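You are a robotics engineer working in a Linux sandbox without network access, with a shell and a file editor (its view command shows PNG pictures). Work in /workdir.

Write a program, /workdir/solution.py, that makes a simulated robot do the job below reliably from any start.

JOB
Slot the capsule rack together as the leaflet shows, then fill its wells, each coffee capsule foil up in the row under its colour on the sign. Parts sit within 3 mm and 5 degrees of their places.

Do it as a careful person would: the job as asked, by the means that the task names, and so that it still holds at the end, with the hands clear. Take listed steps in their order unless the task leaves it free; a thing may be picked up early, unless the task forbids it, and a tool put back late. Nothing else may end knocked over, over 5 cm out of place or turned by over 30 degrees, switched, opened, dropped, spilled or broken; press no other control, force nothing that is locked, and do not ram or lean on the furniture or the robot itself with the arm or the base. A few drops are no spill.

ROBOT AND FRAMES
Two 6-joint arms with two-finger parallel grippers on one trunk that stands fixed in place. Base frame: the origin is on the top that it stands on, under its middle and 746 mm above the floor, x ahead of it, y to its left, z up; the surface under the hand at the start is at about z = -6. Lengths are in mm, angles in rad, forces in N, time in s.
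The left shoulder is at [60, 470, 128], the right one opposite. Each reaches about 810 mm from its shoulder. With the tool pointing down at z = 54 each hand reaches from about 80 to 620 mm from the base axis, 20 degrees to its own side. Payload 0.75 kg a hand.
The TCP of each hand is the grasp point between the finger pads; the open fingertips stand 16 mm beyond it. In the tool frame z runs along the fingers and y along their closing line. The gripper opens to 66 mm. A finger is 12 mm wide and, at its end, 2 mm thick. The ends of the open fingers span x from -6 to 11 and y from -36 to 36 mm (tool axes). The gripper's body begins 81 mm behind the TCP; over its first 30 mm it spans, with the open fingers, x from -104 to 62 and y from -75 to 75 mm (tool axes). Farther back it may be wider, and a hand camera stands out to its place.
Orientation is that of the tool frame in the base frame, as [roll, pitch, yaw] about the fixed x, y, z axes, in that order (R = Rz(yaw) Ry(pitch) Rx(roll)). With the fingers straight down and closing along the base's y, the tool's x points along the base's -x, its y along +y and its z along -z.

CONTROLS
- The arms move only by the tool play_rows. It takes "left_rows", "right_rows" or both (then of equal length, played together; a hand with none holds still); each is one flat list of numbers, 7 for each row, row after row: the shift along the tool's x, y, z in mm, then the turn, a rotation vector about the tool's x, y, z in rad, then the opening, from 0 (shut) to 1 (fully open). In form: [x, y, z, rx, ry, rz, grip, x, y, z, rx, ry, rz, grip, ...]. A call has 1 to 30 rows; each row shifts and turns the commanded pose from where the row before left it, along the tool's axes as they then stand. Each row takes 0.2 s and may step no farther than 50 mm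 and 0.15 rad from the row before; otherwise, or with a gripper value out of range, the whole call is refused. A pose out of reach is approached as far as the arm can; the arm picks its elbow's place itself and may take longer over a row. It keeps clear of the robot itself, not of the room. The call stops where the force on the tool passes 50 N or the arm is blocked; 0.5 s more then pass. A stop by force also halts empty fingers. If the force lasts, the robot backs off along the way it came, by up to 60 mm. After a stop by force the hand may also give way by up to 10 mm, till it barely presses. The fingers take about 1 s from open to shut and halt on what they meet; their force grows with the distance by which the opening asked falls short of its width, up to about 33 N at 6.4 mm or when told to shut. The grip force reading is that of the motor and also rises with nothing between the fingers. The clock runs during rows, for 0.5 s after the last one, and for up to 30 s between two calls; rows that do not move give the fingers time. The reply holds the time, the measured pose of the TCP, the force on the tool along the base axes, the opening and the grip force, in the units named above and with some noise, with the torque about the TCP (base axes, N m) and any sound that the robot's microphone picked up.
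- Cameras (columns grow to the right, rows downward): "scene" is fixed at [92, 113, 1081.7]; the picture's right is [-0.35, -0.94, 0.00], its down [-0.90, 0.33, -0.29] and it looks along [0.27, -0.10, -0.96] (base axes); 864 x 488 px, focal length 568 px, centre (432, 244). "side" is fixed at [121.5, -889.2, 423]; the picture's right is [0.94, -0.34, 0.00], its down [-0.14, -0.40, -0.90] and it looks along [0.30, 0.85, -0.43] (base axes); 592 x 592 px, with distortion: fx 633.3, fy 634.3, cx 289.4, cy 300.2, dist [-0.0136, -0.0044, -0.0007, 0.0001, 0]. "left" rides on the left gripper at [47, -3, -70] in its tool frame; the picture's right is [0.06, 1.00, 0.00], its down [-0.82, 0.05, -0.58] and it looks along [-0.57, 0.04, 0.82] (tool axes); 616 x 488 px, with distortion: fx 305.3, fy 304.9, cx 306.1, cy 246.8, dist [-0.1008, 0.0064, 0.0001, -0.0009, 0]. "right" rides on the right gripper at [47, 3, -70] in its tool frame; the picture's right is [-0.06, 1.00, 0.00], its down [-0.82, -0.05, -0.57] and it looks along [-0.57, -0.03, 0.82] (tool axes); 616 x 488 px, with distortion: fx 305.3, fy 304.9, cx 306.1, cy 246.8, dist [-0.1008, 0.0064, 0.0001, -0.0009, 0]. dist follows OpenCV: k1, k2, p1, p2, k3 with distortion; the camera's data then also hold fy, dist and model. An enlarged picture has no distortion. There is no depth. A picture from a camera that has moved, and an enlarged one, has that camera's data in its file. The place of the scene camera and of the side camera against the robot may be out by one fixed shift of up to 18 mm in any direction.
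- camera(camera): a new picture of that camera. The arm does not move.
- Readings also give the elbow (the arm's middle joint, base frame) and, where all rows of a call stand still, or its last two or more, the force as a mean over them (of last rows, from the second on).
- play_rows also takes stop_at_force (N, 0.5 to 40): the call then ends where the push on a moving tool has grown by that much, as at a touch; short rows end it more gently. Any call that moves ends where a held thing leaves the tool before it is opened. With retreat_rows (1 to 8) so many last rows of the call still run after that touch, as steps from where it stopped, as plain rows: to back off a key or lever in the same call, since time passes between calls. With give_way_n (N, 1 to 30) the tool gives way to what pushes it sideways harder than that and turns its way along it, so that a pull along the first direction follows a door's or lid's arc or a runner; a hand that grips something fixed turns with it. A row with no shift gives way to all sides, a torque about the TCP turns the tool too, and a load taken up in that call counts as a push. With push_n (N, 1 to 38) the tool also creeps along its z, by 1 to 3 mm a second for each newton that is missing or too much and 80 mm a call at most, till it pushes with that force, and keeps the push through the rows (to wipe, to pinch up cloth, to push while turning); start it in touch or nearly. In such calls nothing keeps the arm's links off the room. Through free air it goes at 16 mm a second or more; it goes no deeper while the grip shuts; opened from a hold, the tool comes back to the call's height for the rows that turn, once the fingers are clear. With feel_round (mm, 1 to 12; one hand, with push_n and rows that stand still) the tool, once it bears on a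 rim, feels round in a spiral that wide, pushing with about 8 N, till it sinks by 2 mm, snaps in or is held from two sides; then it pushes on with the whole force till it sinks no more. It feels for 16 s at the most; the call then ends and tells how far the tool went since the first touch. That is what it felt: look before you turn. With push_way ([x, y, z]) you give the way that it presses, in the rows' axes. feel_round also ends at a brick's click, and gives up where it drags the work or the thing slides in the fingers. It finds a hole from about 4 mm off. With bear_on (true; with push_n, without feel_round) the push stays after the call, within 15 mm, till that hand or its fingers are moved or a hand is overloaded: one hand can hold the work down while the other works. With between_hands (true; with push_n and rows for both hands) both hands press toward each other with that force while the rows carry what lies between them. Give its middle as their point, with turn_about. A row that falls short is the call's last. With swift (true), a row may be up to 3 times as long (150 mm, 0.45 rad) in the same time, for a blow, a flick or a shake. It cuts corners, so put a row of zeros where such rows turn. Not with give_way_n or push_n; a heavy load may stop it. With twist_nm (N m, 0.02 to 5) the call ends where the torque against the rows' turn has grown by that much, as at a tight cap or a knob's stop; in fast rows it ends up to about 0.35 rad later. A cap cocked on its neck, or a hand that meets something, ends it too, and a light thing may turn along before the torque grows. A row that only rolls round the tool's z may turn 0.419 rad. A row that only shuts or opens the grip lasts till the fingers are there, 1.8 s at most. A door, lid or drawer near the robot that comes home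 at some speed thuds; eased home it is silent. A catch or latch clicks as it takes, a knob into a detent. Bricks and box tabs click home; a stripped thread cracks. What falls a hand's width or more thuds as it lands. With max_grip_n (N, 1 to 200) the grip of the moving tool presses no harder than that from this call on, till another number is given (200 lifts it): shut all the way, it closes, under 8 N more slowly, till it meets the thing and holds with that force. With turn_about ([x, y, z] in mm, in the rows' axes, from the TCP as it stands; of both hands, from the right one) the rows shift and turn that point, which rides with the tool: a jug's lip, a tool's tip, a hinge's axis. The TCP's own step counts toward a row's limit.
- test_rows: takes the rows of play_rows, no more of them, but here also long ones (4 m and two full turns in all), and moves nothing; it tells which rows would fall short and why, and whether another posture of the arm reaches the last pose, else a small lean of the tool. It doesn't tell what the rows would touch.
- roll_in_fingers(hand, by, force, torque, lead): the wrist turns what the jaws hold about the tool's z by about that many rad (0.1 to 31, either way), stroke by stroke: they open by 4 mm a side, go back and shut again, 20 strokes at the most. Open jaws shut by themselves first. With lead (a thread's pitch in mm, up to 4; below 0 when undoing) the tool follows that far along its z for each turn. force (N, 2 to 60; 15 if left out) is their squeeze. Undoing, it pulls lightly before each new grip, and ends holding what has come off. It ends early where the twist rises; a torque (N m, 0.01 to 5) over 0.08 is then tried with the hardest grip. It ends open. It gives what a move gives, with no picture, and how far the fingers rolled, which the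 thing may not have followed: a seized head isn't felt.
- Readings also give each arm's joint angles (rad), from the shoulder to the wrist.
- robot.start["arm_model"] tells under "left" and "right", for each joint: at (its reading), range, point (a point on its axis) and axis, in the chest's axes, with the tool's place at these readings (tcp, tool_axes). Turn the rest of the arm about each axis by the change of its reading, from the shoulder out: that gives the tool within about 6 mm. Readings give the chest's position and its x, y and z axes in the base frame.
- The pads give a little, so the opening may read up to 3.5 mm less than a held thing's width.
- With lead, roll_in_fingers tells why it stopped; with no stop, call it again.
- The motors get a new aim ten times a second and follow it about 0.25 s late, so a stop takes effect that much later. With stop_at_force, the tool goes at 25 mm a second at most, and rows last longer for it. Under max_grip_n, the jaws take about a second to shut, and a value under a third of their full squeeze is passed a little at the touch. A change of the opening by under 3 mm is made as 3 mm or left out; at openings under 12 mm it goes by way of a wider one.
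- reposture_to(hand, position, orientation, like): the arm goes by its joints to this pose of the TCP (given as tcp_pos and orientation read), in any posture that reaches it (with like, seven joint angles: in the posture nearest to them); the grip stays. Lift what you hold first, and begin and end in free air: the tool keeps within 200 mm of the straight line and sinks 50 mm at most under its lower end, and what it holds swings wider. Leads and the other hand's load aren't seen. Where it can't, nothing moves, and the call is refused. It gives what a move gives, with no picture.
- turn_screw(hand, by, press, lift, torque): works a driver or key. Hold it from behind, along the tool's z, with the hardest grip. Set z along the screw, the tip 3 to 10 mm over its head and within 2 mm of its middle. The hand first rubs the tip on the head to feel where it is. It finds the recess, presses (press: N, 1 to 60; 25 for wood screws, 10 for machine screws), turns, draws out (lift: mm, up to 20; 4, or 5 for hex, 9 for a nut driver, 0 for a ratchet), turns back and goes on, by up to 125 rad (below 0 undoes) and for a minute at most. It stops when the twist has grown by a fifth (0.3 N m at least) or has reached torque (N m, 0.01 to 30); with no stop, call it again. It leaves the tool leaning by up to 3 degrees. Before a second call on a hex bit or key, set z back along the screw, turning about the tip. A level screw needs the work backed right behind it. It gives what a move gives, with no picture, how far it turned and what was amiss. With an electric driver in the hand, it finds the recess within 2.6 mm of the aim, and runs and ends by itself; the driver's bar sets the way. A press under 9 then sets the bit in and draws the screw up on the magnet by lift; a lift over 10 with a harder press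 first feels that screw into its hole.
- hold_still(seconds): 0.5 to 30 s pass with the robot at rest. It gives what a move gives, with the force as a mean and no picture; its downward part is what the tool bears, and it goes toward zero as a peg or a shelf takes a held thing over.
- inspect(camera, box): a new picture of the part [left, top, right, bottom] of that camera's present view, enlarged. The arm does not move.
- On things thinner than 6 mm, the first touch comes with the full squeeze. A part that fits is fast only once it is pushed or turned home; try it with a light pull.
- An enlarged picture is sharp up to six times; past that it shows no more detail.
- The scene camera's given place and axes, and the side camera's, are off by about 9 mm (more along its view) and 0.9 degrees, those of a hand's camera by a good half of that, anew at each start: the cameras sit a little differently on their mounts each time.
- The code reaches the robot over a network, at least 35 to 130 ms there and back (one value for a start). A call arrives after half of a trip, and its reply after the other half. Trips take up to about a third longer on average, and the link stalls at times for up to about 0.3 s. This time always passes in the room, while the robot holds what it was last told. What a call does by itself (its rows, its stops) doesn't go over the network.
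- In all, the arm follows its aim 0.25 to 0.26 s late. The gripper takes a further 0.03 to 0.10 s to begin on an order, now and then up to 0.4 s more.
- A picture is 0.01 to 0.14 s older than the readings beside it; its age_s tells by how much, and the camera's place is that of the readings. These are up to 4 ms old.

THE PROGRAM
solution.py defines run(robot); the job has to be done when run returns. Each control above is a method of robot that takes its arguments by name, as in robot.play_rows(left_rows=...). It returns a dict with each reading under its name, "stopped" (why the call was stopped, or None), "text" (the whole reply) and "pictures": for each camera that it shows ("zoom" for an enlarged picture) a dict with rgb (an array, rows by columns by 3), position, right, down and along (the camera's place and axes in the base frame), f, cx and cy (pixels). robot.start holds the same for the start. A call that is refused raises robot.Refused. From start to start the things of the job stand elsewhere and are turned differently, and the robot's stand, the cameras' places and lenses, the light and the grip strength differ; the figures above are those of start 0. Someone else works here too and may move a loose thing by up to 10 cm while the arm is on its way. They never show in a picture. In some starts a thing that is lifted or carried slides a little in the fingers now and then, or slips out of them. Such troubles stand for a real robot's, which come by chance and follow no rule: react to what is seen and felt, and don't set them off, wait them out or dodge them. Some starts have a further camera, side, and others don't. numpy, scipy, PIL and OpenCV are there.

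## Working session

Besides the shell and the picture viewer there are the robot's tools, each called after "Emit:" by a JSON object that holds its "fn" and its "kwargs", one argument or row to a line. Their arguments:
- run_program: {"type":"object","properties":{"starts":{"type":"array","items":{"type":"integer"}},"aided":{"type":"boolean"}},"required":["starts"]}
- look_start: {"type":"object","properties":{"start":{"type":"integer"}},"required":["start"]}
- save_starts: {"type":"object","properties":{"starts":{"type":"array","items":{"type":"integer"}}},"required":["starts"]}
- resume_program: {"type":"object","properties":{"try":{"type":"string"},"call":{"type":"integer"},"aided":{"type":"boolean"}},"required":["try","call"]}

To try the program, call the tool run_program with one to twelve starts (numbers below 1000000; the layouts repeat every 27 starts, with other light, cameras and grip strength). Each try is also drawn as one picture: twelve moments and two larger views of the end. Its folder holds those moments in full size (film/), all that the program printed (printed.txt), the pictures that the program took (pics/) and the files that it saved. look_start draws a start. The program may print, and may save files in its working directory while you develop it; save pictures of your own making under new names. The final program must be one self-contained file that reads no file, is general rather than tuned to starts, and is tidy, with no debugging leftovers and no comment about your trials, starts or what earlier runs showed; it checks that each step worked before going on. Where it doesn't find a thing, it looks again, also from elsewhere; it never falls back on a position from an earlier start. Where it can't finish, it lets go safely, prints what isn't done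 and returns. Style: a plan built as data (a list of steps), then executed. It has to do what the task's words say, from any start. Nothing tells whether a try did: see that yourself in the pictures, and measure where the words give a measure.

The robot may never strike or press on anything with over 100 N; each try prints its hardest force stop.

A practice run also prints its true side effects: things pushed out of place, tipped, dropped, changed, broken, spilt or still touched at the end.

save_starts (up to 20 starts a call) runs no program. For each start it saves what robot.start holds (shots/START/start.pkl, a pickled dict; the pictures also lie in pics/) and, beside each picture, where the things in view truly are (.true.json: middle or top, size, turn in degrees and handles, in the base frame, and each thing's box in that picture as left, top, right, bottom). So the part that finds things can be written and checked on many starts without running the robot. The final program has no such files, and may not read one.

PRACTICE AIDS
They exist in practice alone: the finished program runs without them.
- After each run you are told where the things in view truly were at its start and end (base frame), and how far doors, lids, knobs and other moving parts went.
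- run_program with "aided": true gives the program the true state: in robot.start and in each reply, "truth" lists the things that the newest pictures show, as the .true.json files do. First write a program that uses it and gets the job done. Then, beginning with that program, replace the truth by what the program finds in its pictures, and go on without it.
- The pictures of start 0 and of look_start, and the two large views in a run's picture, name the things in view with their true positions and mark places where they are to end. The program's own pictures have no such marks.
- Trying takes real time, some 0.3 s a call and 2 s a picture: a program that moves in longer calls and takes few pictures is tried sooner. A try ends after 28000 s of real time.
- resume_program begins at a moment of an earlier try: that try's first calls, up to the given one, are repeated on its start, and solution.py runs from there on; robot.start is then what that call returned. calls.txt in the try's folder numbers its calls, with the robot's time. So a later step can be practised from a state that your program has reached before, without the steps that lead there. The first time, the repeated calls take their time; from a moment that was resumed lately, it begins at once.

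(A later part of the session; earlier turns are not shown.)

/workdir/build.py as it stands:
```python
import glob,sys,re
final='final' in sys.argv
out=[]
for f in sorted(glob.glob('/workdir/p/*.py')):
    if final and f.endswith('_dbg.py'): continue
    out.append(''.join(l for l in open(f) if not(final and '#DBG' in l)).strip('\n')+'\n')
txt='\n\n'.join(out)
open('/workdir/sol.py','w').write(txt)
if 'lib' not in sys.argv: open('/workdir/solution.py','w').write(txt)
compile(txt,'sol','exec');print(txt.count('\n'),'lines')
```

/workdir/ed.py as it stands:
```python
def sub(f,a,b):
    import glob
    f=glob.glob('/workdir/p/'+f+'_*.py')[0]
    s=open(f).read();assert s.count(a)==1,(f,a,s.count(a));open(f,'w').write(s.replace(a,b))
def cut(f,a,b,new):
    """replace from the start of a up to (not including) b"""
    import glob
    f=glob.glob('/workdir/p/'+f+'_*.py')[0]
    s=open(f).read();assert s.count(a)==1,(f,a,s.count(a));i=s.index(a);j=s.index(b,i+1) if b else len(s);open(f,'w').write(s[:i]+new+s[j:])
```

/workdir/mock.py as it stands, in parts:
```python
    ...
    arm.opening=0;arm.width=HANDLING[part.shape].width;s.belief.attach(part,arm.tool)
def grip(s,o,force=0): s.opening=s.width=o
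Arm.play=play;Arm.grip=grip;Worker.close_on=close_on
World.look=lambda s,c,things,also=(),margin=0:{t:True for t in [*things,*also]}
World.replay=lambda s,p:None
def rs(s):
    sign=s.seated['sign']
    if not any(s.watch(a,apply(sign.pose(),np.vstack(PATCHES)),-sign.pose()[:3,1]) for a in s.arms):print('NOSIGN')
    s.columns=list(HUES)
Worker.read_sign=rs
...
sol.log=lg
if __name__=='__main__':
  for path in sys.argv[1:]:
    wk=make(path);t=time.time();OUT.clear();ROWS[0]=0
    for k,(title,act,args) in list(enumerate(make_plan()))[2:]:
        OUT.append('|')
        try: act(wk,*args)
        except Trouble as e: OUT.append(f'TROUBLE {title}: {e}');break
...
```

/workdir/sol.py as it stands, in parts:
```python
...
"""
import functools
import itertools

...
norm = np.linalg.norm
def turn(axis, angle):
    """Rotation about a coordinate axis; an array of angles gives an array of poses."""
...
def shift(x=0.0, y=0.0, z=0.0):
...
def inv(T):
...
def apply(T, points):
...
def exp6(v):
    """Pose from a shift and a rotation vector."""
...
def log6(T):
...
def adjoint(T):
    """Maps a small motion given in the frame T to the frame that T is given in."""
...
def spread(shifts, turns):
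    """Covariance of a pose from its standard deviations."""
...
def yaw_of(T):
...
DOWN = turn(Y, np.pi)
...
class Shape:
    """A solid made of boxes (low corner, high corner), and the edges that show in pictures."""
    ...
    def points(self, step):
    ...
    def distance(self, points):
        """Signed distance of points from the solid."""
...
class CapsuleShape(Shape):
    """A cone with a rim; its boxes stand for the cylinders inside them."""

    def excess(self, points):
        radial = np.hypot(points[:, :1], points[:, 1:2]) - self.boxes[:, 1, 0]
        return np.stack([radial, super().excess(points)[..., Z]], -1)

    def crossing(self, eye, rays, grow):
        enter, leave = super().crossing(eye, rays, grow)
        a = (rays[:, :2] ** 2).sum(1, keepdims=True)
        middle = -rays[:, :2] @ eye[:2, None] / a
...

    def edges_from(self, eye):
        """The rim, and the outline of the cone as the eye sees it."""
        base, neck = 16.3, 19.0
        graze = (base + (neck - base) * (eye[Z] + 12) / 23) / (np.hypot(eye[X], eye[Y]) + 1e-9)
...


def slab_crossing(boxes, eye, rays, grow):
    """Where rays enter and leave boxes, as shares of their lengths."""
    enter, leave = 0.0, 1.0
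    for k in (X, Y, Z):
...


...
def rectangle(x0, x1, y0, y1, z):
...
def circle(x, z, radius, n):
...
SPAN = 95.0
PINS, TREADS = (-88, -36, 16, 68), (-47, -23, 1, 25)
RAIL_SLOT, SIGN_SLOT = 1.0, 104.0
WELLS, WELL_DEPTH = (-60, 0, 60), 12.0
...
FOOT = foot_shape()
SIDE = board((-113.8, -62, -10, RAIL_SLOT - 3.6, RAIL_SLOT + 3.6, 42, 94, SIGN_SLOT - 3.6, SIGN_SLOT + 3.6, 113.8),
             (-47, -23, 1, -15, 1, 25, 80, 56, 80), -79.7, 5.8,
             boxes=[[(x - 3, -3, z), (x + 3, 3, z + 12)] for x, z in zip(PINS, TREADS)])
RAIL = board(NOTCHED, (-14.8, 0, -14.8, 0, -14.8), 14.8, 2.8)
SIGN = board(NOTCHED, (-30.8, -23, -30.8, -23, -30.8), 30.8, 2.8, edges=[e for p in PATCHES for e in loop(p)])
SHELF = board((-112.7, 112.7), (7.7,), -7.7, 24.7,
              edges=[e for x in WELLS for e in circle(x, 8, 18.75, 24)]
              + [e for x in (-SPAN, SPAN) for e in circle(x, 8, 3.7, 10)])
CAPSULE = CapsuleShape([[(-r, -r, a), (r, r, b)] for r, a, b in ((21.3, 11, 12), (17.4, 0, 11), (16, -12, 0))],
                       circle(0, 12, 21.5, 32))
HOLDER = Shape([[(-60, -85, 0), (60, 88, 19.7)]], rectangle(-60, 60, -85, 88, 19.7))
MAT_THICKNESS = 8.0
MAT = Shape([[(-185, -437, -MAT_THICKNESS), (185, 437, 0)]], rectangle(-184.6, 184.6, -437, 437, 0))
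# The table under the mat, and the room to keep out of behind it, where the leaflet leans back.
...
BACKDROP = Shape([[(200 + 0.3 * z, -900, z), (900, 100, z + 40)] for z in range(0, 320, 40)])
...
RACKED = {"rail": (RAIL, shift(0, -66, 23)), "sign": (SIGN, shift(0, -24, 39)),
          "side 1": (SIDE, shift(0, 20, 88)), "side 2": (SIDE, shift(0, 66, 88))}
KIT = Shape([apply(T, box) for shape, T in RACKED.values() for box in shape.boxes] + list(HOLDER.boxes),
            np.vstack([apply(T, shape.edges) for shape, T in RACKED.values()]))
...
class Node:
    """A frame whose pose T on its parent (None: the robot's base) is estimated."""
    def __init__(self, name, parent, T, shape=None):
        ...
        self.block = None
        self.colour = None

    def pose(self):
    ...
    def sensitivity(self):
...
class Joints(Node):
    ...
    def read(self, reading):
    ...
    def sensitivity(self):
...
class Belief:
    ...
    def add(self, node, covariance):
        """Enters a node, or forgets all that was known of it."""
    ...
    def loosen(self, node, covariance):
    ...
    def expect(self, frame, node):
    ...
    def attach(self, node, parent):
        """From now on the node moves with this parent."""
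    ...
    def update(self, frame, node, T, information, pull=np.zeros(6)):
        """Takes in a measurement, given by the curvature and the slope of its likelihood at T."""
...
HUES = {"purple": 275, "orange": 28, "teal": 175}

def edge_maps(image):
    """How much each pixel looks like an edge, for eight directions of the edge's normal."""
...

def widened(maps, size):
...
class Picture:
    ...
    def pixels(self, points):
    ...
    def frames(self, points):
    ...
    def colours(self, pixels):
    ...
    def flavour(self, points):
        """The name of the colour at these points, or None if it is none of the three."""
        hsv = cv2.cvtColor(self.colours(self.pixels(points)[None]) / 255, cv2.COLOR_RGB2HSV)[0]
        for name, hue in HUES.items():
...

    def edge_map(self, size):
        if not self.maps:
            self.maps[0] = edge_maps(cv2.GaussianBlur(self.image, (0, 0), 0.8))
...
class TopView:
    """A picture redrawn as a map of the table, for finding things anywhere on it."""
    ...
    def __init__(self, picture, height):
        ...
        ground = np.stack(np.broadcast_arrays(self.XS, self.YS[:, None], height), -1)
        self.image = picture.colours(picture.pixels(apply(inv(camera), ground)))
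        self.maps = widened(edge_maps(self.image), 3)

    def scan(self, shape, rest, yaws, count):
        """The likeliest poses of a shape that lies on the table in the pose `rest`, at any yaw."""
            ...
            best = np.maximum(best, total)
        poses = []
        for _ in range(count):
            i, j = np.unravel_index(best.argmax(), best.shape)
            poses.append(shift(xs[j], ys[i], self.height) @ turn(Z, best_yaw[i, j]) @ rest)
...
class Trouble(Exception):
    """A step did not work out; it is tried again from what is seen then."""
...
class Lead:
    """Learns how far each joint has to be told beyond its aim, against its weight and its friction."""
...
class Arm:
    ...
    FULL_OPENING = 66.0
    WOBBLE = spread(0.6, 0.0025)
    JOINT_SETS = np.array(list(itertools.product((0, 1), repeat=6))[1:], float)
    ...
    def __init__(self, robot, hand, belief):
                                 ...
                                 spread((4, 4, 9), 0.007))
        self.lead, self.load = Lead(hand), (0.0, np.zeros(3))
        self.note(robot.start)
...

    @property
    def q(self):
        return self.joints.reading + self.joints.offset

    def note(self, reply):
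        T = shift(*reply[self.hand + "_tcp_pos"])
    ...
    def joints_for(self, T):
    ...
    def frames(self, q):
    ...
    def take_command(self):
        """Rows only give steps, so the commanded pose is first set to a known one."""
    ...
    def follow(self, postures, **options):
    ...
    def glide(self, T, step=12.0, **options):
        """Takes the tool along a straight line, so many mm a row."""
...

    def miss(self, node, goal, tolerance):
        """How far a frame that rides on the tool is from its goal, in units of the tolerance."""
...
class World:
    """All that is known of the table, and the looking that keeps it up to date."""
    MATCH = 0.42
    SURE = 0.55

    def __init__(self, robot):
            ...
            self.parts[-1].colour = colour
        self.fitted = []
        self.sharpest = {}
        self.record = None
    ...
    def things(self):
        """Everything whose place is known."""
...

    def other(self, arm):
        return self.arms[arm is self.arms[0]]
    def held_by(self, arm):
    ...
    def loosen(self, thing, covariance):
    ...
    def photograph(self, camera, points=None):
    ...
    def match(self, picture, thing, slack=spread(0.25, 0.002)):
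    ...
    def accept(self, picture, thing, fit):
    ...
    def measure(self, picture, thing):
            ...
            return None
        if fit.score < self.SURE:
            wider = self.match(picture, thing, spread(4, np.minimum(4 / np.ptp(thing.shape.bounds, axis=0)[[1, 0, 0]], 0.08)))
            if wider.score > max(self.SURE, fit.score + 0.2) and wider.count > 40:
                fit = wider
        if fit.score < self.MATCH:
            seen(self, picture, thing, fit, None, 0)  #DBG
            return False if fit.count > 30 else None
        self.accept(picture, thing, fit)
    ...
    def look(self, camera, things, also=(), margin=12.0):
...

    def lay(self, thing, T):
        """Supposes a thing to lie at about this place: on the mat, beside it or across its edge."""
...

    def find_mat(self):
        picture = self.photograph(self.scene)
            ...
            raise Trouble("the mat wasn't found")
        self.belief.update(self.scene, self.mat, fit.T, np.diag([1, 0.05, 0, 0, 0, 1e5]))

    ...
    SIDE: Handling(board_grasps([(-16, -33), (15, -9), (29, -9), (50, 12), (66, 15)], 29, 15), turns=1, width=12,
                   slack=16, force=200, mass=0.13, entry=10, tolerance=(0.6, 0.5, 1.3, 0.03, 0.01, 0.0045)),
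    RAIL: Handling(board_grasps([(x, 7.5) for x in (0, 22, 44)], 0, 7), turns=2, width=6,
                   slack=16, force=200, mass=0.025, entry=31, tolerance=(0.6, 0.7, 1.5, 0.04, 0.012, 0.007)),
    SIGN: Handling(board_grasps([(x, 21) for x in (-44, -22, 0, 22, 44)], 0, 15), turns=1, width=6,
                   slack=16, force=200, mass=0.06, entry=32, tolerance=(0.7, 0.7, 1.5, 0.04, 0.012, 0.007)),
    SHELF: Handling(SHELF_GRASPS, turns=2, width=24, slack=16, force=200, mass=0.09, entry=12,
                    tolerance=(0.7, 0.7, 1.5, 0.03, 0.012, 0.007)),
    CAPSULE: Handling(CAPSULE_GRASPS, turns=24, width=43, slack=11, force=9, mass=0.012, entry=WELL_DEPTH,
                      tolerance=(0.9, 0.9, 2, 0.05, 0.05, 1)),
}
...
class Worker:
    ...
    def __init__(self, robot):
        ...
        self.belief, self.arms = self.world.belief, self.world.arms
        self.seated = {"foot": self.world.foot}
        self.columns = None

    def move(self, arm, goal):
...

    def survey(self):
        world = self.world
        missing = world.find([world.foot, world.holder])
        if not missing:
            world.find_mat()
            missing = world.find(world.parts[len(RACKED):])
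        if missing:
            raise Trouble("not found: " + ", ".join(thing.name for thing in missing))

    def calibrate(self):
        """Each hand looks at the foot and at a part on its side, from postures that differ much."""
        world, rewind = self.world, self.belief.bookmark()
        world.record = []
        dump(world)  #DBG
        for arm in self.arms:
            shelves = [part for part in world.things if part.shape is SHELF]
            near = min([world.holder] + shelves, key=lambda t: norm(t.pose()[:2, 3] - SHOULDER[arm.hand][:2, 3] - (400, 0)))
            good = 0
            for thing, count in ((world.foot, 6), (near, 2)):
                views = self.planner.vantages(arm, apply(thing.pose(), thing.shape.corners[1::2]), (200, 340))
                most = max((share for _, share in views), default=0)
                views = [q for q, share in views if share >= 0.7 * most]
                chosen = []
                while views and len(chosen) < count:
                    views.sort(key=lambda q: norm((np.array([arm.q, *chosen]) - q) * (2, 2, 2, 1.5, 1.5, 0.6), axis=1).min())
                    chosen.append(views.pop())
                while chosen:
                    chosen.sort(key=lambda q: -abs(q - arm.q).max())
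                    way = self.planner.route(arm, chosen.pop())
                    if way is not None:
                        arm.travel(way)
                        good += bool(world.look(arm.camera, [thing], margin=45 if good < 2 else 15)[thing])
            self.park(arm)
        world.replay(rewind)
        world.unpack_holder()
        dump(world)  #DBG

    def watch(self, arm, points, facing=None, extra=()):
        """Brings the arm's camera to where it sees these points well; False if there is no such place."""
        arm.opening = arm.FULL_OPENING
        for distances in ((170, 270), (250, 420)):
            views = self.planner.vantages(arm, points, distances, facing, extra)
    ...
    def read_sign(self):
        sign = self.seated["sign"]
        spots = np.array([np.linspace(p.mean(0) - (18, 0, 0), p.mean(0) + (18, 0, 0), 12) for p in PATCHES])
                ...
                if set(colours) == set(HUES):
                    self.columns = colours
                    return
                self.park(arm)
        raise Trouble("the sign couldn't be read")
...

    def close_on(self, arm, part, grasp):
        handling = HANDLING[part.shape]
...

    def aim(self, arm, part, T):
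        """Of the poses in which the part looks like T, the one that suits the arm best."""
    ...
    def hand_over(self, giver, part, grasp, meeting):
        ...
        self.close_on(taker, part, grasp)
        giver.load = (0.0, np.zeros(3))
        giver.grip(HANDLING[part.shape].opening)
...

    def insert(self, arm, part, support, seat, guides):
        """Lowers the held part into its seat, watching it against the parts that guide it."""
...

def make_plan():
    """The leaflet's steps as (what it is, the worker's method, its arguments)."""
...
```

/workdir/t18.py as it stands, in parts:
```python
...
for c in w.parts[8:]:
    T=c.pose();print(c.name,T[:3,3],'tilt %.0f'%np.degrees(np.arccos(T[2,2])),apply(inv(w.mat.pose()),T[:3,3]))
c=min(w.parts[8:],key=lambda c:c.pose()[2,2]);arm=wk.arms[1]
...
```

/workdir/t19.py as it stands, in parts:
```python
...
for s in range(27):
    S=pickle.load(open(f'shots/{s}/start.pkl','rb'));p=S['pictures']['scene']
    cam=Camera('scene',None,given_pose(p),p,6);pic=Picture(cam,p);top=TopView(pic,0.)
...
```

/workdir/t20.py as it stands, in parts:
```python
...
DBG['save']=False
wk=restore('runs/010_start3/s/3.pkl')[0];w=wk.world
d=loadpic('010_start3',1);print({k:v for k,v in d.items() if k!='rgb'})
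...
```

```bash
cd /workdir && cat > e1.py <<'E'
from ed import *
sub('a','import functools\n','import collections\nimport functools\n')
sub('b','''MAT = Shape([[(-185, -437, -MAT_THICKNESS), (185, 437, 0)]], rectangle(-184.6, 184.6, -437, 437, 0))''',
'''MAT = Shape([[(-185, -460, -MAT_THICKNESS), (185, 460, 0)]], rectangle(-184.6, 184.6, -459.4, 459.4, 0))''')
sub('b','''    """A cone with a rim; its boxes stand for the cylinders inside them."""

''','''    """A cone with a rim; its boxes stand for the cylinders inside them."""
    BASE, NECK, RIM = 16.3, 19.0, 21.5

    def __init__(self):
        tiers = (self.RIM - 0.2, 11, 12), (self.BASE + 1.1, 0, 11), (self.BASE - 0.3, -12, 0)
        super().__init__([[(-r, -r, a), (r, r, b)] for r, a, b in tiers], circle(0, 12, self.RIM, 32))
        self.corners = np.array(circle(0, 12, self.RIM, 12) + circle(0, -12, self.BASE, 12))[:, 0]

''')
cut('b','''        base, neck = 16.3, 19.0''','''

def slab_crossing''','''        graze = np.interp(eye[Z], (-2312, 2288), self.BASE + (self.NECK - self.BASE) * np.array([-100, 100]))
        graze = np.clip(graze / (np.hypot(eye[X], eye[Y]) + 1e-9), -1, 1)
        towards, half = np.arctan2(eye[Y], eye[X]), np.arccos(graze)
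        edges = list(self.edges)
        if abs(graze) < 0.95:
            edges += list(apply(turn(Z, towards + np.array([-half, half])), [[self.BASE, 0, -11.8], [self.NECK, 0, 11]]))
        if abs(graze) < 0.95 or eye[Z] < -12:
            angles = np.linspace(-np.pi, np.pi, 25) if eye[Z] < -12 else np.linspace(-half, half, 13)
            edges += itertools.pairwise(apply(turn(Z, towards + angles), [self.BASE, 0, -11.8]))
        return np.array(edges)
''')
sub('b','''        graze = np.interp(eye[Z], (-2312, 2288), self.BASE + (self.NECK - self.BASE) * np.array([-100, 100]))
        graze = np.clip(graze / (np.hypot(eye[X], eye[Y]) + 1e-9), -1, 1)
''','''        radius = self.BASE + (self.NECK - self.BASE) * (eye[Z] + 12) / 23
        graze = np.clip(radius / (np.hypot(eye[X], eye[Y]) + 1e-9), -1, 1)
''')
sub('c','''        self.colour = None
''','''        self.colour = self.seat = None
''')
# vision
sub('d','''def edge_maps(image):''','''def tint(image, colour):
    """The saturation of the pixels that have this hue, and zero for the others."""
    hue, saturation, value = cv2.split(cv2.cvtColor(image / 255, cv2.COLOR_RGB2HSV))
    return saturation * (abs((hue - HUES[colour] + 180) % 360 - 180) < 30) * (value > 0.1)


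def edge_maps(image):''')
cut('d','''        hsv = cv2.cvtColor(self.colours(self.pixels(points)''','''
    def edge_map(self''','''        colours = self.colours(self.pixels(points)[None])
        return next((colour for colour in HUES if np.median(tint(colours, colour)) > 0.25), None)
''')
cut('d','''        self.image = picture.colours(picture.pixels(apply(inv(camera), ground)))''','''    def scan(self''','''        seen = apply(inv(camera), ground)
        self.image, self.shown = picture.colours(picture.pixels(seen)), picture.frames(seen)
        self.maps = widened(edge_maps(self.image), 3) * self.shown

    @staticmethod
    def peaks(scores, count, apart):
        for _ in range(count):
            i, j = np.unravel_index(scores.argmax(), scores.shape)
            if scores[i, j] > 0:
                yield i, j
            scores[max(i - apart, 0):i + apart + 1, max(j - apart, 0):j + apart + 1] = 0

    def blobs(self, colour):
        """Places of spots of this colour that are as large as a capsule, the clearest first."""
        weight = tint(self.image, colour) ** 2 * self.shown
        scores = cv2.GaussianBlur(weight, (0, 0), 5) - 1.5 * cv2.GaussianBlur(weight, (0, 0), 12) - 0.015
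        spots = [np.array([self.XS[j], self.YS[i], self.height]) for i, j in self.peaks(scores, 20, 10)]
        return [shift(*p + (self.eye - p) * 14 / (self.eye - p)[Z]) for p in spots]

''')
cut('d','''        poses = []
        for _ in range(count):
            i, j = np.unravel_index(best.argmax()''',None,'''        return [shift(xs[j], ys[i], self.height) @ turn(Z, best_yaw[i, j]) @ rest for i, j in self.peaks(best, count, 4)]
''')
# arm
cut('e','''    def miss(self, node, goal, tolerance):''',None,'''    def motions(self, node):
        """How a frame that rides on the tool moves with each joint."""
        return adjoint(inv(node.pose()) @ self.joints.pose()) @ self.joints.sensitivity()

    def steer(self, node, goal, tolerance, tries, hover=0.0):
        """Nudges a frame on the tool to its goal, or to hover where the shoulder alone will lower it there.
        Each joint that moves lands a little off, so as few as possible are moved."""
        weights = np.eye(6)
        if hover:
            swing = self.motions(node)[:, 1] / self.motions(node)[Z, 1]
            goal, weights[:, Z] = goal @ exp6(hover * swing), -swing
        weights /= np.c_[tolerance]
        for _ in range(tries):
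            error = weights @ log6(inv(node.pose()) @ goal)
            if norm(error) < 1:
                break
            used = weights @ self.motions(node) * self.JOINT_SETS[:, None]
            steps = np.linalg.solve(used.swapaxes(1, 2) @ used + np.eye(6) / 0.1 ** 2, (error @ used)[..., None])
            cost = ((error - (used @ steps)[..., 0]) ** 2).sum(1) + ((used * self.LANDING) ** 2).sum((1, 2))
            self.follow([self.q + steps[cost.argmin(), :, 0]])
        log("   steer", _, weights @ log6(inv(node.pose()) @ goal) * tolerance * U)  #DBG

    def grip(self, opening, **options):
        """Sets the fingers while the arm stands."""
        self.opening = opening
        if self.command is None:
            self.take_command()
        row = [0.0] * 6 + [min(opening / self.FULL_OPENING, 1.0)]
        self.note(self.robot.play_rows(**{self.hand + "_rows": row * 3}, **options))
        log("   grip", opening, "->", self.width, self.reply[self.hand + "_grip_force"], self.reply["stopped"])  #DBG
''')
# world
sub('f','''        self.fitted = []
''','')
sub('f','''    def other(self, arm):''','''    @property
    def loose(self):
        return [part for part in self.parts if part.parent is self.ground]

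    def other(self, arm):''')
cut('f','''        if fit.score < self.SURE:
            wider''','''        if fit.score < self.MATCH:
            seen(self, picture, thing, fit, None, 0)  #DBG
            return False if''','''        if fit.score < self.SURE:
            turns = np.minimum(4 / np.ptp(thing.shape.bounds, axis=0)[[1, 0, 0]], 0.08)
            wider = self.match(picture, thing, spread(4, turns))
            if wider.score > max(self.SURE, fit.score + 0.15) and wider.count > 40:
                fit = wider
''')
sub('f','SURE = 0.55','SURE = 0.62')
cut('f','''    def lay(self, thing, T):''','''    def find_mat(self):''','''    def missed(self, things, cameras):
        """Those of the things whose place is in view of one of the cameras, but that none of them sees there."""
        pictures = [self.photograph(camera) for camera in cameras]
        scores = {thing: [fit.score for picture in pictures if (fit := self.match(picture, thing, spread(1.5, 0.01))).count > 35]
                  for thing in things}
        log("   present", {t.name: np.round(100 * np.array(s)).astype(int).tolist() for t, s in scores.items()})  #DBG
        return [thing for thing in things if max(scores[thing], default=1) < self.MATCH]

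    def lay(self, camera, thing, T):
        """Supposes a thing to lie about where the camera sees T: on the mat, beside it or across its edge."""
        T = inv(self.ground.T) @ T
        corners = apply(T, thing.shape.corners)
        T[Z, 3] -= corners[:, Z].min()
        height, tilt = (0.4, 0.3 / thing.shape.bounds[1, X]) if T[Z, Z] > 0.999 else (4, 0.15)
        if self.mat.parent is not None:
            out = (abs(apply(inv(self.mat.T), corners)) - MAT.bounds[1])[:, :2].max(1)
            if out.min() > 3:
                T[Z, 3] -= MAT_THICKNESS
            elif out.mean() > -8:
                T[Z, 3] -= 3
                height, tilt = 4, 0.15
        upright = adjoint(shift(*-T[:3, 3]) @ T).T
        thing.parent, thing.T = self.ground, T
        self.belief.add(thing, upright @ spread((200, 200, height), (tilt, tilt, 0.3)) @ upright.T)
        yaw = 0.2 if thing.shape is CAPSULE else 0.03
        self.belief.update(camera, thing, inv(camera.pose()) @ thing.pose(),
                           upright @ spread((1 / 5, 1 / 5, 0), (0, 0, 1 / yaw)) @ upright.T)
        self.sharpest.pop(thing, None)

    def trial(self, picture, thing, T):
        """How well the thing matches the picture at about this place."""
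        self.lay(picture.camera, thing, T)
        fit = self.match(picture, thing)
        thing.parent = None
        ring = apply(turn(Z, np.arange(24) * np.pi / 12), [14, 0, 6])
        return fit.score * (fit.count > 30) * (thing.colour in (None, picture.flavour(apply(fit.T, ring))))

    def vacant(self, point):
        solids = [(thing.pose(), thing.shape) for thing in self.things if thing is not self.foot]
        solids += [(self.mat.pose(), BACKDROP)] * (self.mat.parent is not None)
        return all(shape.distance(apply(inv(T), [point]))[0] > 5 for T, shape in solids)

    def find(self, camera, things):
        """Searches all that the camera sees of the table for these things; gives those that weren't found."""
        for thing in things:
            thing.parent = None
        picture = self.photograph(camera)
        top = TopView(picture, self.ground.T[Z, 3])

        @functools.cache
        def places(shape):
            yaws = np.arange(0, 2 * np.pi if shape is KIT else np.pi, 0.045)
            return top.scan(shape, shift(z=-shape.bounds[0, Z]), yaws, 14 if shape is SHELF else 3)

        def spots(thing):
            if thing.shape is CAPSULE:
                return [T for T in top.blobs(thing.colour) if self.vacant(T[:3, 3])]
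            free = [T for T in places(thing.shape) if self.vacant(T[:3, 3])]
            scores = np.array([self.trial(picture, thing, T) for T in free])
            return [free[k] for k in np.argsort(-scores) if scores[k] > 0.5]

        return [thing for thing in things if not any(self.confirm(camera, thing, T) for T in spots(thing)[:3])]

    def confirm(self, camera, thing, spot):
        """Checks a supposed place in an enlarged picture, and settles which way round the thing lies."""
        close = self.photograph(camera, apply(spot, thing.shape.corners + 20 * np.sign(thing.shape.corners)))
        score, T = self.trial(close, thing, spot), spot
        if thing.shape is CAPSULE and score < 0.72:
            score, T = max(((self.trial(close, thing, T), T) for T in spot @ CAPSULE.ATTITUDES), key=lambda pair: pair[0])
        if score < self.SURE:
            log("   no", thing.name, "at", T[:3, 3], "%.2f" % score, DBG["n"])  #DBG
            return False
        self.lay(camera, thing, T)
        fit = self.match(close, thing)
        if thing is self.foot:
            lettering = np.array([[(x, y, 7) for x in range(-45, 46, 3)] for y in range(-120, -98, 2)], float)
            front, back = (close.colours(close.pixels(apply(fit.T, lettering * (1, s, 1)))).std() for s in (1, -1))
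            if back > front:
                self.lay(camera, thing, T @ turn(Z, np.pi))
                fit = self.match(close, thing)
        self.accept(close, thing, fit)
        return True

''')
sub('b','''    BASE, NECK, RIM = 16.3, 19.0, 21.5
''','''    BASE, NECK, RIM = 16.3, 19.0, 21.5
    ATTITUDES = np.array([turn(Z, 2 * np.pi * k / n) @ turn(X, tilt) for tilt, n in
                          ((0, 1), (0.4, 8), (0.85, 12), (1.35, 16), (1.8, 16), (2.7, 8), (np.pi, 1)) for k in range(n)])
''')
sub('f','np.diag([1, 0.05, 0, 0, 0, 1e5])','np.diag([1, 1, 0, 0, 0, 1e5])')
E
python e1.py && python build.py lib && cat > t21.py <<'E'
import sys;sys.path.insert(0,'src')
from dbg import *
DBG['save']=False;DBG['echo']=True
class Rep:
    """replays recorded scene pictures: picks the zoom that best contains the requested box"""
    def __init__(s,run,ns):
        s.start=pickle.load(open('shots/%s/start.pkl'%run.split('start')[1],'rb'));s.P=[loadpic(run,n) for n in ns]
    def inspect(s,camera,box):
        p0=s.P[0]
        if box[2]-box[0]>800:return {'pictures':{'zoom':p0}}
        c=(np.array(box).reshape(2,2).mean(0)-[p0['cx'],p0['cy']])/p0['f'];z=864/(box[2]-box[0])*p0['f']
        return {'pictures':{'zoom':min(s.P,key=lambda p:norm(c*p['f']+[p['cx']-432,p['cy']-244])+600*abs(np.log(p['f']/z)))}}
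if __name__=='__main__':
    w=World(Rep('010_start3',range(1,22)));t=time.time()
    print(w.find(w.scene,[w.foot,w.holder]));w.find_mat();print(w.find(w.scene,w.parts[4:]),time.time()-t)
    for c in w.parts[8:]:
        T=c.pose();print(c.name,T[:3,3],'tilt %.0f'%np.degrees(np.arccos(T[2,2])),apply(inv(w.mat.pose()),T[:3,3]))
E
python t21.py
```

```text
1767 linesTraceback (most recent call last):
  File "/workdir/t21.py", line 2, in <module>
    from dbg import *
  File "/workdir/src/dbg.py", line 4, in <module>
    from sol import *
  File "/workdir/sol.py", line 273, in <module>
    CAPSULE = CapsuleShape([[(-r, -r, a), (r, r, b)] for r, a, b in ((21.3, 11, 12), (17.4, 0, 11), (16, -12, 0))],
                           circle(0, 12, 21.5, 32))
TypeError: CapsuleShape.__init__() takes 1 positional argument but 3 were given
```

```bash
cd /workdir && python - <<'E'
from ed import *
cut('b','CAPSULE = CapsuleShape(','HOLDER =','CAPSULE = CapsuleShape()\n')
E
python build.py lib; python t21.py
```

```text
1766 lines
     #2 scene foot 0.79/362 [ 0.77  2.93 -0.13  0.31 -4.86 -7.23] 1
     #3 scene holder 0.86/615 [ -3.37  -1.22  -0.49  -1.11  -2.47 -17.06] 1
[]
     #6 scene shelf 1 0.93/299 [ -2.27   0.79  -2.24 -39.55  42.3  -23.52] 1
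     #7 scene shelf 2 0.86/378 [ 0.93 -2.87 -0.02  1.54  0.3  20.74] 1
     #8 scene shelf 3 0.78/539 [ -3.57  -1.3    0.76 -68.82 -46.04  15.24] 1
   no purple capsule 1 at [ 434.98 -400.8    15.54] 0.00 9
     #10 scene purple capsule 1 0.81/74 [-1.27  3.9  -0.98 36.44 30.54 55.36] 12
   no purple capsule 2 at [ 434.98 -400.8    15.54] 0.00 11
     #12 scene purple capsule 2 0.85/72 [ -1.55   0.93  -0.2   -7.57 -10.89 -16.79] 1
   no purple capsule 3 at [ 434.98 -400.8    15.54] 0.00 13
     #14 scene purple capsule 3 0.91/75 [ -1.5    3.97  -0.06  -4.91 -11.03 -29.84] 1
   no purple capsule 4 at [ 434.98 -400.8    15.54] 0.00 15
     #16 scene orange capsule 1 0.77/74 [  4.09  -8.07  -2.72 328.74   8.34  -0.75] 9
     #17 scene orange capsule 2 0.94/46 [  5.65  -6.55   0.09  -3.21   1.05 -25.43] 3
     #18 scene orange capsule 3 0.89/73 [  3.37  -1.23   0.33 -23.38 -17.37   1.32] 5
     #19 scene orange capsule 4 0.82/75 [  0.35  -3.64  -0.3   40.28  19.91 -53.4 ] 10
     #20 scene teal capsule 1 0.80/57 [  1.79  -4.01  -0.08  39.17  17.74 -71.04] 10
     #21 scene teal capsule 2 0.84/73 [  1.    -1.53  -0.03 -14.39 -15.05   2.06] 2
     #22 scene teal capsule 3 0.80/75 [ 0.82  1.04 -0.43 42.9  18.5  -3.97] 11
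     #23 scene teal capsule 4 0.86/74 [  4.71  -1.41   0.09  -8.13  -8.52 -68.31] 2
[<sol.Node object at 0x7f77be612d50>, <sol.Node object at 0x7f77d29d1590>] 4.306875467300415
purple capsule 1 [ 434.81 -249.55   13.45] tilt 3 [  79.96 -268.57   11.83]
purple capsule 2 [ 502.54 -323.65   13.6 ] tilt 1 [ 147.79 -342.58   11.97]
purple capsule 3 [ 366.74 -175.07   13.62] tilt 1 [  11.78 -194.2    12.  ]
purple capsule 4 [ 434.94 -400.93   12.  ] tilt 180 [  80.31 -419.96   10.37]
orange capsule 1 [ 315.73 -456.02    8.19] tilt 19 [ -38.82 -475.22    6.56]
orange capsule 2 [ 502.38 -397.78   13.66] tilt 0 [ 147.75 -416.71   12.03]
orange capsule 3 [ 502.55 -175.41   13.77] tilt 2 [ 147.59 -194.34   12.14]
orange capsule 4 [ 366.59 -323.46   13.54] tilt 2 [  11.84 -342.58   11.91]
teal capsule 1 [ 434.49 -323.67   13.62] tilt 2 [  79.75 -342.7    12.  ]
teal capsule 2 [ 502.61 -249.54   13.62] tilt 1 [ 147.76 -268.47   11.99]
teal capsule 3 [ 366.75 -249.37   13.46] tilt 3 [  11.9  -268.49   11.83]
teal capsule 4 [ 434.68 -175.26   13.67] tilt 1 [  79.72 -194.28   12.04]
```

```bash
cd /workdir && cat > t22.py <<'E'
from t21 import *
DBG['echo']=False
w=World(Rep('010_start3',range(1,22)))
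w.find(w.scene,[w.foot,w.holder]);w.find_mat();m=w.find(w.scene,w.parts[4:]);print([t.name for t in m])
pic=w.photograph(w.scene);top=TopView(pic,w.ground.T[2,3])
for T in top.scan(SHELF,shift(z=7.7),np.arange(0,np.pi,.045),14):
    print(T[:3,3],yaw_of(T).round(2),w.vacant(T[:3,3]),'%.2f'%w.trial(pic,m[0],T))
T=top.blobs('purple')[0];close=w.photograph(w.scene,apply(T,CAPSULE.corners+20*np.sign(CAPSULE.corners)))
print(close.f,close.pixels(apply(inv(w.scene.pose()),T[:3,3])))
E
python t22.py
```

```text
['shelf 4', 'purple capsule 4']
[300.   330.     9.33] 1.62 True 0.00
[ 95.   235.     9.33] 2.2 False 0.91
[ 160.   -260.      9.33] 0.94 False 0.82
[ 295.   -285.      9.33] 1.58 False 0.00
[445.   500.     9.33] 0.0 True 0.54
[420.   500.     9.33] 0.0 True 0.44
[405.   335.     9.33] 1.58 False 0.00
[405.   360.     9.33] 1.58 False 0.53
[470.   500.     9.33] 0.0 True 0.48
[300.   365.     9.33] 1.58 True 0.49
[360.   365.     9.33] 1.58 False 0.49
[360.   330.     9.33] 1.58 False 0.49
[395.   500.     9.33] 0.0 True 0.23
[505.   335.     9.33] 1.76 False 0.00
2942.4 [429.4  235.24]
```

```bash
cd /workdir && python - <<'E'
s=open('t21.py').read()
s=s.replace(";t=time.time()\n",";t=time.time()\n    for a in w.arms:a.joints.read(Worker.rest_posture(None,a))\n")
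open('t21.py','w').write(s)
E
python t21.py | tail -33 | cut -c1-120 | grep -v "^teal\|^purple"
```

```text
     #2 scene foot 0.81/531 [ 0.74  2.94  0.05  1.3  -3.85 -6.9 ] 1
     #3 scene holder 0.87/632 [ -2.44  -2.19  -0.91  -1.67  -3.71 -17.01] 1
[]
     #6 scene shelf 1 0.94/299 [ -1.75   1.13  -2.23 -38.7   39.82 -23.39] 1
     #7 scene shelf 2 0.83/364 [ 0.65  0.85 -1.03  1.29  2.47 18.91] 3
     #8 scene shelf 3 0.86/378 [ 2.73 -2.21 -0.25  1.77 -0.74 20.7 ] 1
     #9 scene shelf 4 0.78/539 [ -2.55   0.34   0.94 -67.89 -45.74  15.47] 1
     #10 scene purple capsule 1 0.84/74 [-0.06  3.54 -0.76 38.34 24.43 -9.72] 11
     #11 scene purple capsule 2 0.81/74 [-1.35  5.69 -0.68 38.86 27.41 19.6 ] 13
     #12 scene purple capsule 3 0.83/73 [ -1.64   2.79  -0.54  29.83  30.46 -14.62] 9
     #13 scene purple capsule 4 0.91/75 [  1.38   5.86  -0.01  -4.75 -10.14   1.4 ] 2
     #14 scene orange capsule 1 0.74/74 [  4.87  -6.95  -3.5  328.12   2.05  23.27] 8
     #15 scene orange capsule 2 0.90/73 [  6.17  -4.59   0.18  -2.03   0.56 -36.76] 2
     #16 scene orange capsule 3 0.88/73 [  3.63   0.75   0.32 -24.24 -17.33  12.08] 5
     #17 scene orange capsule 4 0.82/75 [ 0.47 -1.88 -0.28 40.21 21.68 -4.59] 10
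     #18 scene teal capsule 1 0.90/73 [  1.97  -1.96  -0.01  -3.07  -3.88 -49.31] 1
     #19 scene teal capsule 2 0.80/74 [ 1.21  0.2  -0.36 34.44 25.43 24.62] 9
     #20 scene teal capsule 3 0.81/75 [ 1.32  2.8  -0.37 43.28 17.55 -5.72] 11
     #21 scene teal capsule 4 0.85/74 [  5.31   0.38   0.14  -8.97  -9.29 -37.84] 2
[] 3.3403806686401367
orange capsule 1 [ 316.6  -454.97    7.18] tilt 19 [ -38.29 -476.01    5.7 ]
orange capsule 2 [ 502.98 -395.94   13.57] tilt 0 [ 148.01 -416.73   12.09]
orange capsule 3 [ 503.07 -173.58   13.65] tilt 2 [ 147.81 -194.37   12.17]
orange capsule 4 [ 367.18 -321.75   13.38] tilt 3 [  12.11 -342.73   11.9 ]
```

```bash
cd /workdir && cat > e2.py <<'E'
from ed import *
sub('h','''        self.seated = {"foot": self.world.foot}
        self.columns = None
''','''        self.done = {"foot": self.world.foot}
        self.current = None
''')
cut('h','''    def survey(self):''','''    def calibrate(self):''','''    def survey(self):
        world = self.world
        world.find(world.scene, [world.foot, world.holder])
        world.find_mat()
        self.search([t for t in (world.foot, world.holder, *world.parts[len(RACKED):]) if t.parent is None])

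    def search(self, things):
        """Finds things with the scene camera, or else with the hand cameras from all over the table."""
        world = self.world
        missing = things and world.find(world.scene, things)
        spots = [world.mat.pose() @ shift(x, y) for x in (-260, -60, 130) for y in (-380, -190, 0, 190, 380)]
        while missing and spots:
            spots.sort(key=lambda T: -norm((T - missing[0].pose())[:2, 3]))
            square = apply(spots.pop(), FOOT.corners[1::2])
            arm = self.arms[int(square[:, Y].mean() < 0)]
            if self.watch(arm, square, ranges=[(300, 450)]):
                missing = world.find(arm.camera, missing)
                self.park(arm)
        if missing:
            raise Trouble("not found: " + ", ".join(thing.name for thing in missing))

    def withdraw(self):
        """Takes both hands up and out of the way, with what they still hold."""
        for arm in self.arms:
            arm.note(self.world.robot.hold_still(seconds=0.5))
            part = self.world.held_by(arm)
            if part and not self.holds(arm, part):
                part.T, part.parent, part = part.pose(), None, None
            if not part and not arm.opening:
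                arm.load = arm.NO_LOAD
                arm.grip(arm.width + 8)
            solids, load = self.planner.obstacles([arm, part]), part and (part.T, part.shape)
            if self.planner.clearance(arm, arm.q[None], arm.width, solids, load)[0] < 11:
                arm.glide(self.above(arm, arm.tool.pose()), 6)
        for arm in sorted(self.arms, key=lambda arm: -arm.tool.pose()[Z, 3]):
            self.park(arm)

    def take_stock(self):
        """Looks whether everything is where it is thought to be, and finds anew what isn't."""
        world = self.world
        self.withdraw()
        astray = world.missed([world.foot, *world.things[2:]], [world.scene])
        if not any(part.seat for part in world.parts):
            self.search([world.foot])
        elif world.foot in astray:
            world.loosen(world.foot, spread((30, 30, 0), (0, 0, 0.15)))
        for thing in world.things:
            if thing not in world.loose and thing.parent not in [arm.tool for arm in self.arms] and thing is not world.holder:
                world.loosen(thing, spread((0.5, 0.5, 0.5 * (thing is not world.foot)), 0))
                if world.look(world.scene, [thing])[thing] is False and thing is not world.foot:
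                    thing.T, thing.parent = thing.pose(), None
        for name, part in list(self.done.items()):
            if part in world.parts and (part.parent is None or not self.sits(part)):
                log("UNSEAT", name, part.parent)  #DBG
                del self.done[name]
                part.seat = None
        self.search([part for part in world.parts if part.parent is None
                     or part in world.loose and (part in astray or part is self.current)])

    def recover(self):
        if "calibration" in self.done:
            self.take_stock()

''')
sub('h','''    def watch(self, arm, points, facing=None, extra=()):''','''    def watch(self, arm, points, facing=None, extra=(), ranges=((170, 270), (250, 420))):''')
sub('h','''        for distances in ((170, 270), (250, 420)):''','''        for distances in ranges:''')
sub('h','''        sign = self.seated["sign"]''','''        sign = self.done["sign"]''')
sub('h','''                    self.columns = colours
                    return
''','''                    return colours
''')
cut('h','''    def close_on(self, arm, part, grasp):''','''    def aim(self, arm, part, T):''','''    def holds(self, arm, part):
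        return abs(arm.width - HANDLING[part.shape].width) < 5 + 3 * (part.shape is CAPSULE) - 2 * (part.shape in (RAIL, SIGN))

    def close_on(self, arm, part, grasp):
        handling = HANDLING[part.shape]
        arm.grip(0, max_grip_n=handling.force)
        if not self.holds(arm, part):
            arm.grip(handling.opening)
            raise Trouble(f"the fingers missed the {part.name}")
        on_part = adjoint(grasp)
        self.world.loosen(part, on_part @ spread((0.7, 1.2, 0.5), (0.02, 0.02, 0.015)) @ on_part.T)
        self.belief.attach(part, arm.tool)
        arm.load = (handling.mass, part.T[:3, 3])

    def let_go(self, arm, part, support):
        self.belief.attach(part, support)
        arm.load = arm.NO_LOAD
        arm.grip(HANDLING[part.shape].opening - 3)
        self.world.loosen(part, spread(1, (0.03, 0.03 if part.shape is CAPSULE else 0.01, 0.01)))

    def pick(self, arm, part, grasp):
        """Takes the part up; if it turns out to lie otherwise than was planned for, the hand stays above it."""
        log("PICK", arm.hand, part.name, log6(grasp @ DOWN) * U, "at", part.pose()[:3, 3])  #DBG
        world, planned = self.world, part.pose()
        self.park(world.other(arm))
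        arm.opening = HANDLING[part.shape].opening
        self.move(arm, arm.joints_for(self.above(arm, planned @ grasp)))
        near = [t for t in world.loose if t.shape.distance(apply(inv(t.pose()) @ planned @ grasp, [(0, 0, 0)])) < 130]
        for thing in world.missed([t for t in near if t is not part], [world.scene, arm.camera]):
            raise Trouble(f"the {thing.name} isn't where it was")
        if not world.look(arm.camera, [part])[part]:
            raise Trouble(f"the {part.name} isn't where it was")
        if norm(apply(part.pose() @ grasp, (0, 0, -60)) - apply(planned @ grasp, (0, 0, -60))) > 7:
            return
        over = shift(z=14 if part.shape in (SHELF, CAPSULE) else 20)
        arm.glide(over @ part.pose() @ grasp)
        if not world.look(arm.camera, [part])[part]:
            raise Trouble(f"the {part.name} isn't where it was")
        tolerance = np.array([1.2, 1, 1.5, 0.03, 0.03, 0.02])
        arm.steer(arm.tool, over @ part.pose() @ grasp, 1.5 * tolerance, 3)
        arm.glide(shift(z=1) @ part.pose() @ grasp, 6)
        arm.steer(arm.tool, part.pose() @ grasp, tolerance, 4)
        self.close_on(arm, part, grasp)
        arm.glide(self.above(arm, arm.tool.pose()), 6)
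        self.check_hold(arm, part)

    def check_hold(self, arm, part, doubt=1):
        """Sees how the part sits in the fingers, between which it may have slid or turned."""
        if not self.holds(arm, part):
            raise Trouble(f"the {part.name} has left the fingers")
        for scale in (doubt, 10):
            on_part = adjoint(inv(part.T) @ shift(z=12))
            slide = spread((0.7 * scale, 0.2, 0.7 * scale), (0.01, 0.03 * scale, 0.005))
            self.world.loosen(part, on_part @ slide @ on_part.T)
            if self.world.look(arm.camera, [part])[part] is not False:
                log("   in hand", log6(inv(part.T) @ DOWN) * U, arm.width)  #DBG
                return
        raise Trouble(f"the {part.name} isn't seen in the fingers")

''')
sub('h','giver.load = (0.0, np.zeros(3))','giver.load = giver.NO_LOAD')
sub('e','''    WOBBLE =''','''    NO_LOAD = (0.0, (0, 0, 0))
    WOBBLE =''')
sub('e','Lead(hand), (0.0, np.zeros(3))','Lead(hand), self.NO_LOAD')
cut('h','''    def insert(self, arm, part, support, seat, guides):''',None,'''    def seat_of(self, part):
        support, T = part.seat
        return support.pose() @ T

    def sits(self, part):
        """Whether the part is at its place, and all the way down."""
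        error = inv(self.seat_of(part)) @ part.pose()
        proud = (apply(error, part.shape.corners) - part.shape.corners)[:, Z].max()
        return norm(error[:3, 3]) < 2.8 and proud < 3.5 and error[Z, Z] > np.cos(np.radians(5))

    def lower(self, arm, part, T):
        """Lowers the held part toward T, a few millimetres at a time, until something bears it."""
        height = np.inf
        while height - (height := (part.pose() - T)[Z, 3]) > 2.5 and height > 0.5:
            arm.glide(shift(z=max(height - 9, -3)) @ T @ inv(part.T), 3, free=False)

    def insert(self, arm, part, guides):
        """Lowers the held part into its seat, watching it against the parts that guide it."""
        log("INSERT", arm.hand, part.name)  #DBG
        world, handling, helper = self.world, HANDLING[part.shape], self.world.other(arm)
        symmetry = self.aim(arm, part, self.seat_of(part))
        sole = Node("sole", part, shift(z=part.shape.bounds[0, Z]))
        cameras = [arm.camera, world.scene]

        def goal(height):
            return shift(z=height) @ self.seat_of(part) @ symmetry

        def observe():
            sights = [world.look(camera, [part], guides, margin=30) for camera in cameras]
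            log("   off", log6(inv(goal(0) @ sole.T) @ sole.pose()) * U, "+-", np.sqrt(np.diag(self.belief.expect(guides[0], part)[1])) * U)  #DBG
            for thing in (guides[0], part):
                if {sight[thing] for sight in sights} - {None} == {False}:
                    raise Trouble(f"the {thing.name} isn't where it should be")

        self.move(arm, arm.joints_for(self.above(arm, goal(0) @ inv(part.T))))
        self.check_hold(arm, part)
        if part.shape is not CAPSULE:
            rim = part.shape.points(22)
            rim = apply(goal(handling.entry + 3), rim[rim[:, Z] < rim[:, Z].min() + 1])
            if self.watch(helper, rim, extra=arm.solids(arm.joints_for(goal(0) @ inv(part.T)))):
                cameras.append(helper.camera)
        for attempt in range(4):
            observe()
            arm.glide(goal(handling.entry + 6) @ inv(part.T), 6)
            observe()
            arm.steer(sole, goal(handling.entry) @ sole.T, handling.tolerance, 12, hover=4.5)
            observe()  #DBG
            # The first millimetres are made by the shoulder alone, as that lands the truest.
            dip = (goal(handling.entry - 2.5) - part.pose())[Z, 3] / arm.motions(sole)[Z, 1]
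            arm.follow([arm.q + (0, share * dip, 0, 0, 0, 0) for share in (0.4, 0.7, 1)], free=False)
            log("   dip", log6(inv(goal(0) @ sole.T) @ sole.pose()) * U)  #DBG
            self.lower(arm, part, goal(0))
            log("   down", log6(inv(goal(0) @ sole.T) @ sole.pose()) * U)  #DBG
            self.check_hold(arm, part)
            observe()
            if self.sits(part):
                break
            log("AGAIN")  #DBG
            arm.glide(goal(handling.entry + 10) @ inv(part.T), 4)
            self.check_hold(arm, part, doubt=5)
            world.loosen(world.foot, spread((1, 1, 0), (0, 0, 0.005)))
        else:
            raise Trouble(f"the {part.name} doesn't go in")
        self.let_go(arm, part, guides[0])
        arm.glide(self.above(arm, arm.tool.pose()), 6)
        observe()
        if not self.sits(part):
            raise Trouble(f"the {part.name} hasn't stayed in its seat")

    def bring(self, part, guides):
        """Takes the part to its seat, by way of the other hand or of a stopover where one arm can't."""
        planner = self.planner
        for _ in range(8):
            holder, seat = [arm for arm in self.arms if part.parent is arm.tool], self.seat_of(part)
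            direct = planner.direct(holder or self.arms, part, part.pose(), seat)
            if direct and holder:
                return self.insert(holder[0], part, guides)
            if direct:
                self.pick(direct[1], part, direct[2])
            elif part.shape in (SHELF, CAPSULE):
                found = planner.stopover(holder or self.arms, part, seat)
                if not found:
                    break
                if holder:
                    self.put_down(found[1], part, found[3])
                else:
                    self.pick(found[1], part, found[2])
            else:
                options = [(*option, arm) for arm in holder or self.arms if (option := planner.handover(arm, part, seat))]
                if not options:
                    break
                _, first, second, meeting, giver = min(options, key=lambda option: option[0])
                if holder:
                    self.hand_over(giver, part, second, meeting)
                else:
                    self.pick(giver, part, first)
        raise Trouble(f"no way was found to bring the {part.name} to its place")

    def fit(self, shape, support, T, guides=(), column=None):
        """Fits a part of this shape at T on its support; a capsule has the colour of its column."""
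        guides = [self.done[name] for name in (support, *guides)]
        colour, seat = None if column is None else self.done["reading the sign"][column], guides[0].pose() @ T
        free = [part for part in self.world.things
                if part.shape is shape and part.colour == colour and part not in self.done.values()]
        if self.current not in free:
            free.sort(key=lambda part: norm((part.pose() - seat)[:3, 3]))
            self.current = next((p for p in free if self.planner.direct(self.arms, p, p.pose(), seat)), free[0])
        self.current.seat = guides[0], T
        self.bring(self.current, guides)
        return self.current
''')
sub('h','''        if not any(part.seat for part in world.parts):''','''        if not any(part.parent is world.foot for part in world.parts):''')
cut('i','''def make_plan():''',None,'''Step = collections.namedtuple("Step", "name action arguments", defaults=[()])
ATTEMPTS = 5


def make_plan():
    """The leaflet's steps. A part is given by its shape, what bears it, its pose on that, and what guides it."""
    level, sides = 77.0, ("left side", "right side")
    rows = list(zip(("top", "second", "third", "bottom"), PINS[::-1], TREADS[::-1]))
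    return [
        Step("clearing the view", Worker.clear_view),
        Step("survey", Worker.survey),
        Step("calibration", Worker.calibrate),
        *(Step(side, Worker.fit, (SIDE, "foot", shift(x, 0, level) @ turn(Z, np.pi / 2)))
          for side, x in zip(sides, (-SPAN, SPAN))),
        Step("rail", Worker.fit, (RAIL, "foot", shift(0, RAIL_SLOT, level - 15), sides)),
        Step("sign", Worker.fit, (SIGN, "foot", shift(0, SIGN_SLOT, level + 79), sides)),
        *(Step(f"{row} shelf", Worker.fit, (SHELF, "foot", shift(0, y, level + z + 8), sides)) for row, y, z in rows),
        Step("reading the sign", Worker.read_sign),
        *(Step(f"capsule {k + 1} of the {row} shelf", Worker.fit, (CAPSULE, f"{row} shelf", shift(x, 0, 20 - WELL_DEPTH), (), k))
          for row, _, _ in rows for k, x in enumerate(WELLS)),
        Step("last look", Worker.take_stock),
    ]


def run(robot):
    robot = Counted(robot)  #DBG
    worker, plan, failures = Worker(robot), make_plan(), collections.Counter()
    if "from" in OPT: worker = restore(OPT["from"][0] + "/s/%s.pkl" % OPT["from"][1], robot)[0]  #DBG
    while (left := [step for step in plan if step.name not in worker.done]) and failures[left[0].name] < ATTEMPTS:
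        name, action, arguments = left[0]
        k = [s.name for s in plan].index(name); failures[name] += OPT.pop("recover", 0)  #DBG
        if k >= OPT.get("steps", 99): break  #DBG
        log("=====", "%d_%d" % (k, failures[name]), name, "cpu %.0f" % time.process_time(), "calls", robot.calls); snapshot(worker, "%d_%d" % (k, failures[name]))  #DBG
        try:
            if failures[name]:
                worker.recover()
            worker.done[name] = action(worker, *arguments)
        except (Trouble, robot.Refused) as trouble:
            print(f"{name}: {trouble}")
            log("TROUBLE", trouble)  #DBG
            failures[name] += 1
    flush()  #DBG
    print("Not done: " + left[0].name if left else "The rack is built and filled.")
''')
for a,b in (('(0.6, 0.5, 1.3,','(0.6, 0.5, 2.5,'),('(0.6, 0.7, 1.5,','(0.6, 0.7, 2.5,'),('entry=32, tolerance=(0.7, 0.7, 1.5,','entry=32, tolerance=(0.7, 0.7, 2.5,'),('(0.7, 0.7, 1.5, 0.03','(0.7, 0.7, 2.5, 0.03'),('(0.9, 0.9, 2, 0.05','(1.2, 1.2, 3, 0.05')): sub('g',a,b)
s=open('mock.py').read()
s=s.replace("s.seated['sign']","s.done['sign']").replace("s.columns=list(HUES)","return list(HUES)").replace("try: act(wk,*args)","try: wk.done[title]=act(wk,*args)").replace("def grip(s,o,force=0)","def grip(s,o,**k)")
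s=s.replace("World.replay=","World.missed=lambda *a:[]\nWorker.sits=lambda s,p:True\nWorld.replay=").replace("make_plan()))[2:]","make_plan()))[2:-1]")
open('mock.py','w').write(s)
E
python e2.py && python build.py && python mock.py runs/010_start3/layout.pkl
```

```text
1868 lines
runs/010_start3/layout.pkl 44s cpu 698s sim | | pL20 | pL30 | pL0 | pL30 | pR30 | pL0 | pL0 | pR0 | | pR40 | pR20 | pR10 | pR30 | pR10 | pR0 | pR20 | pR0 | pR0 | pR10 | TROUBLE capsule 2 of the bottom shelf: no way was found to bring the orange capsule 4 to its place
```

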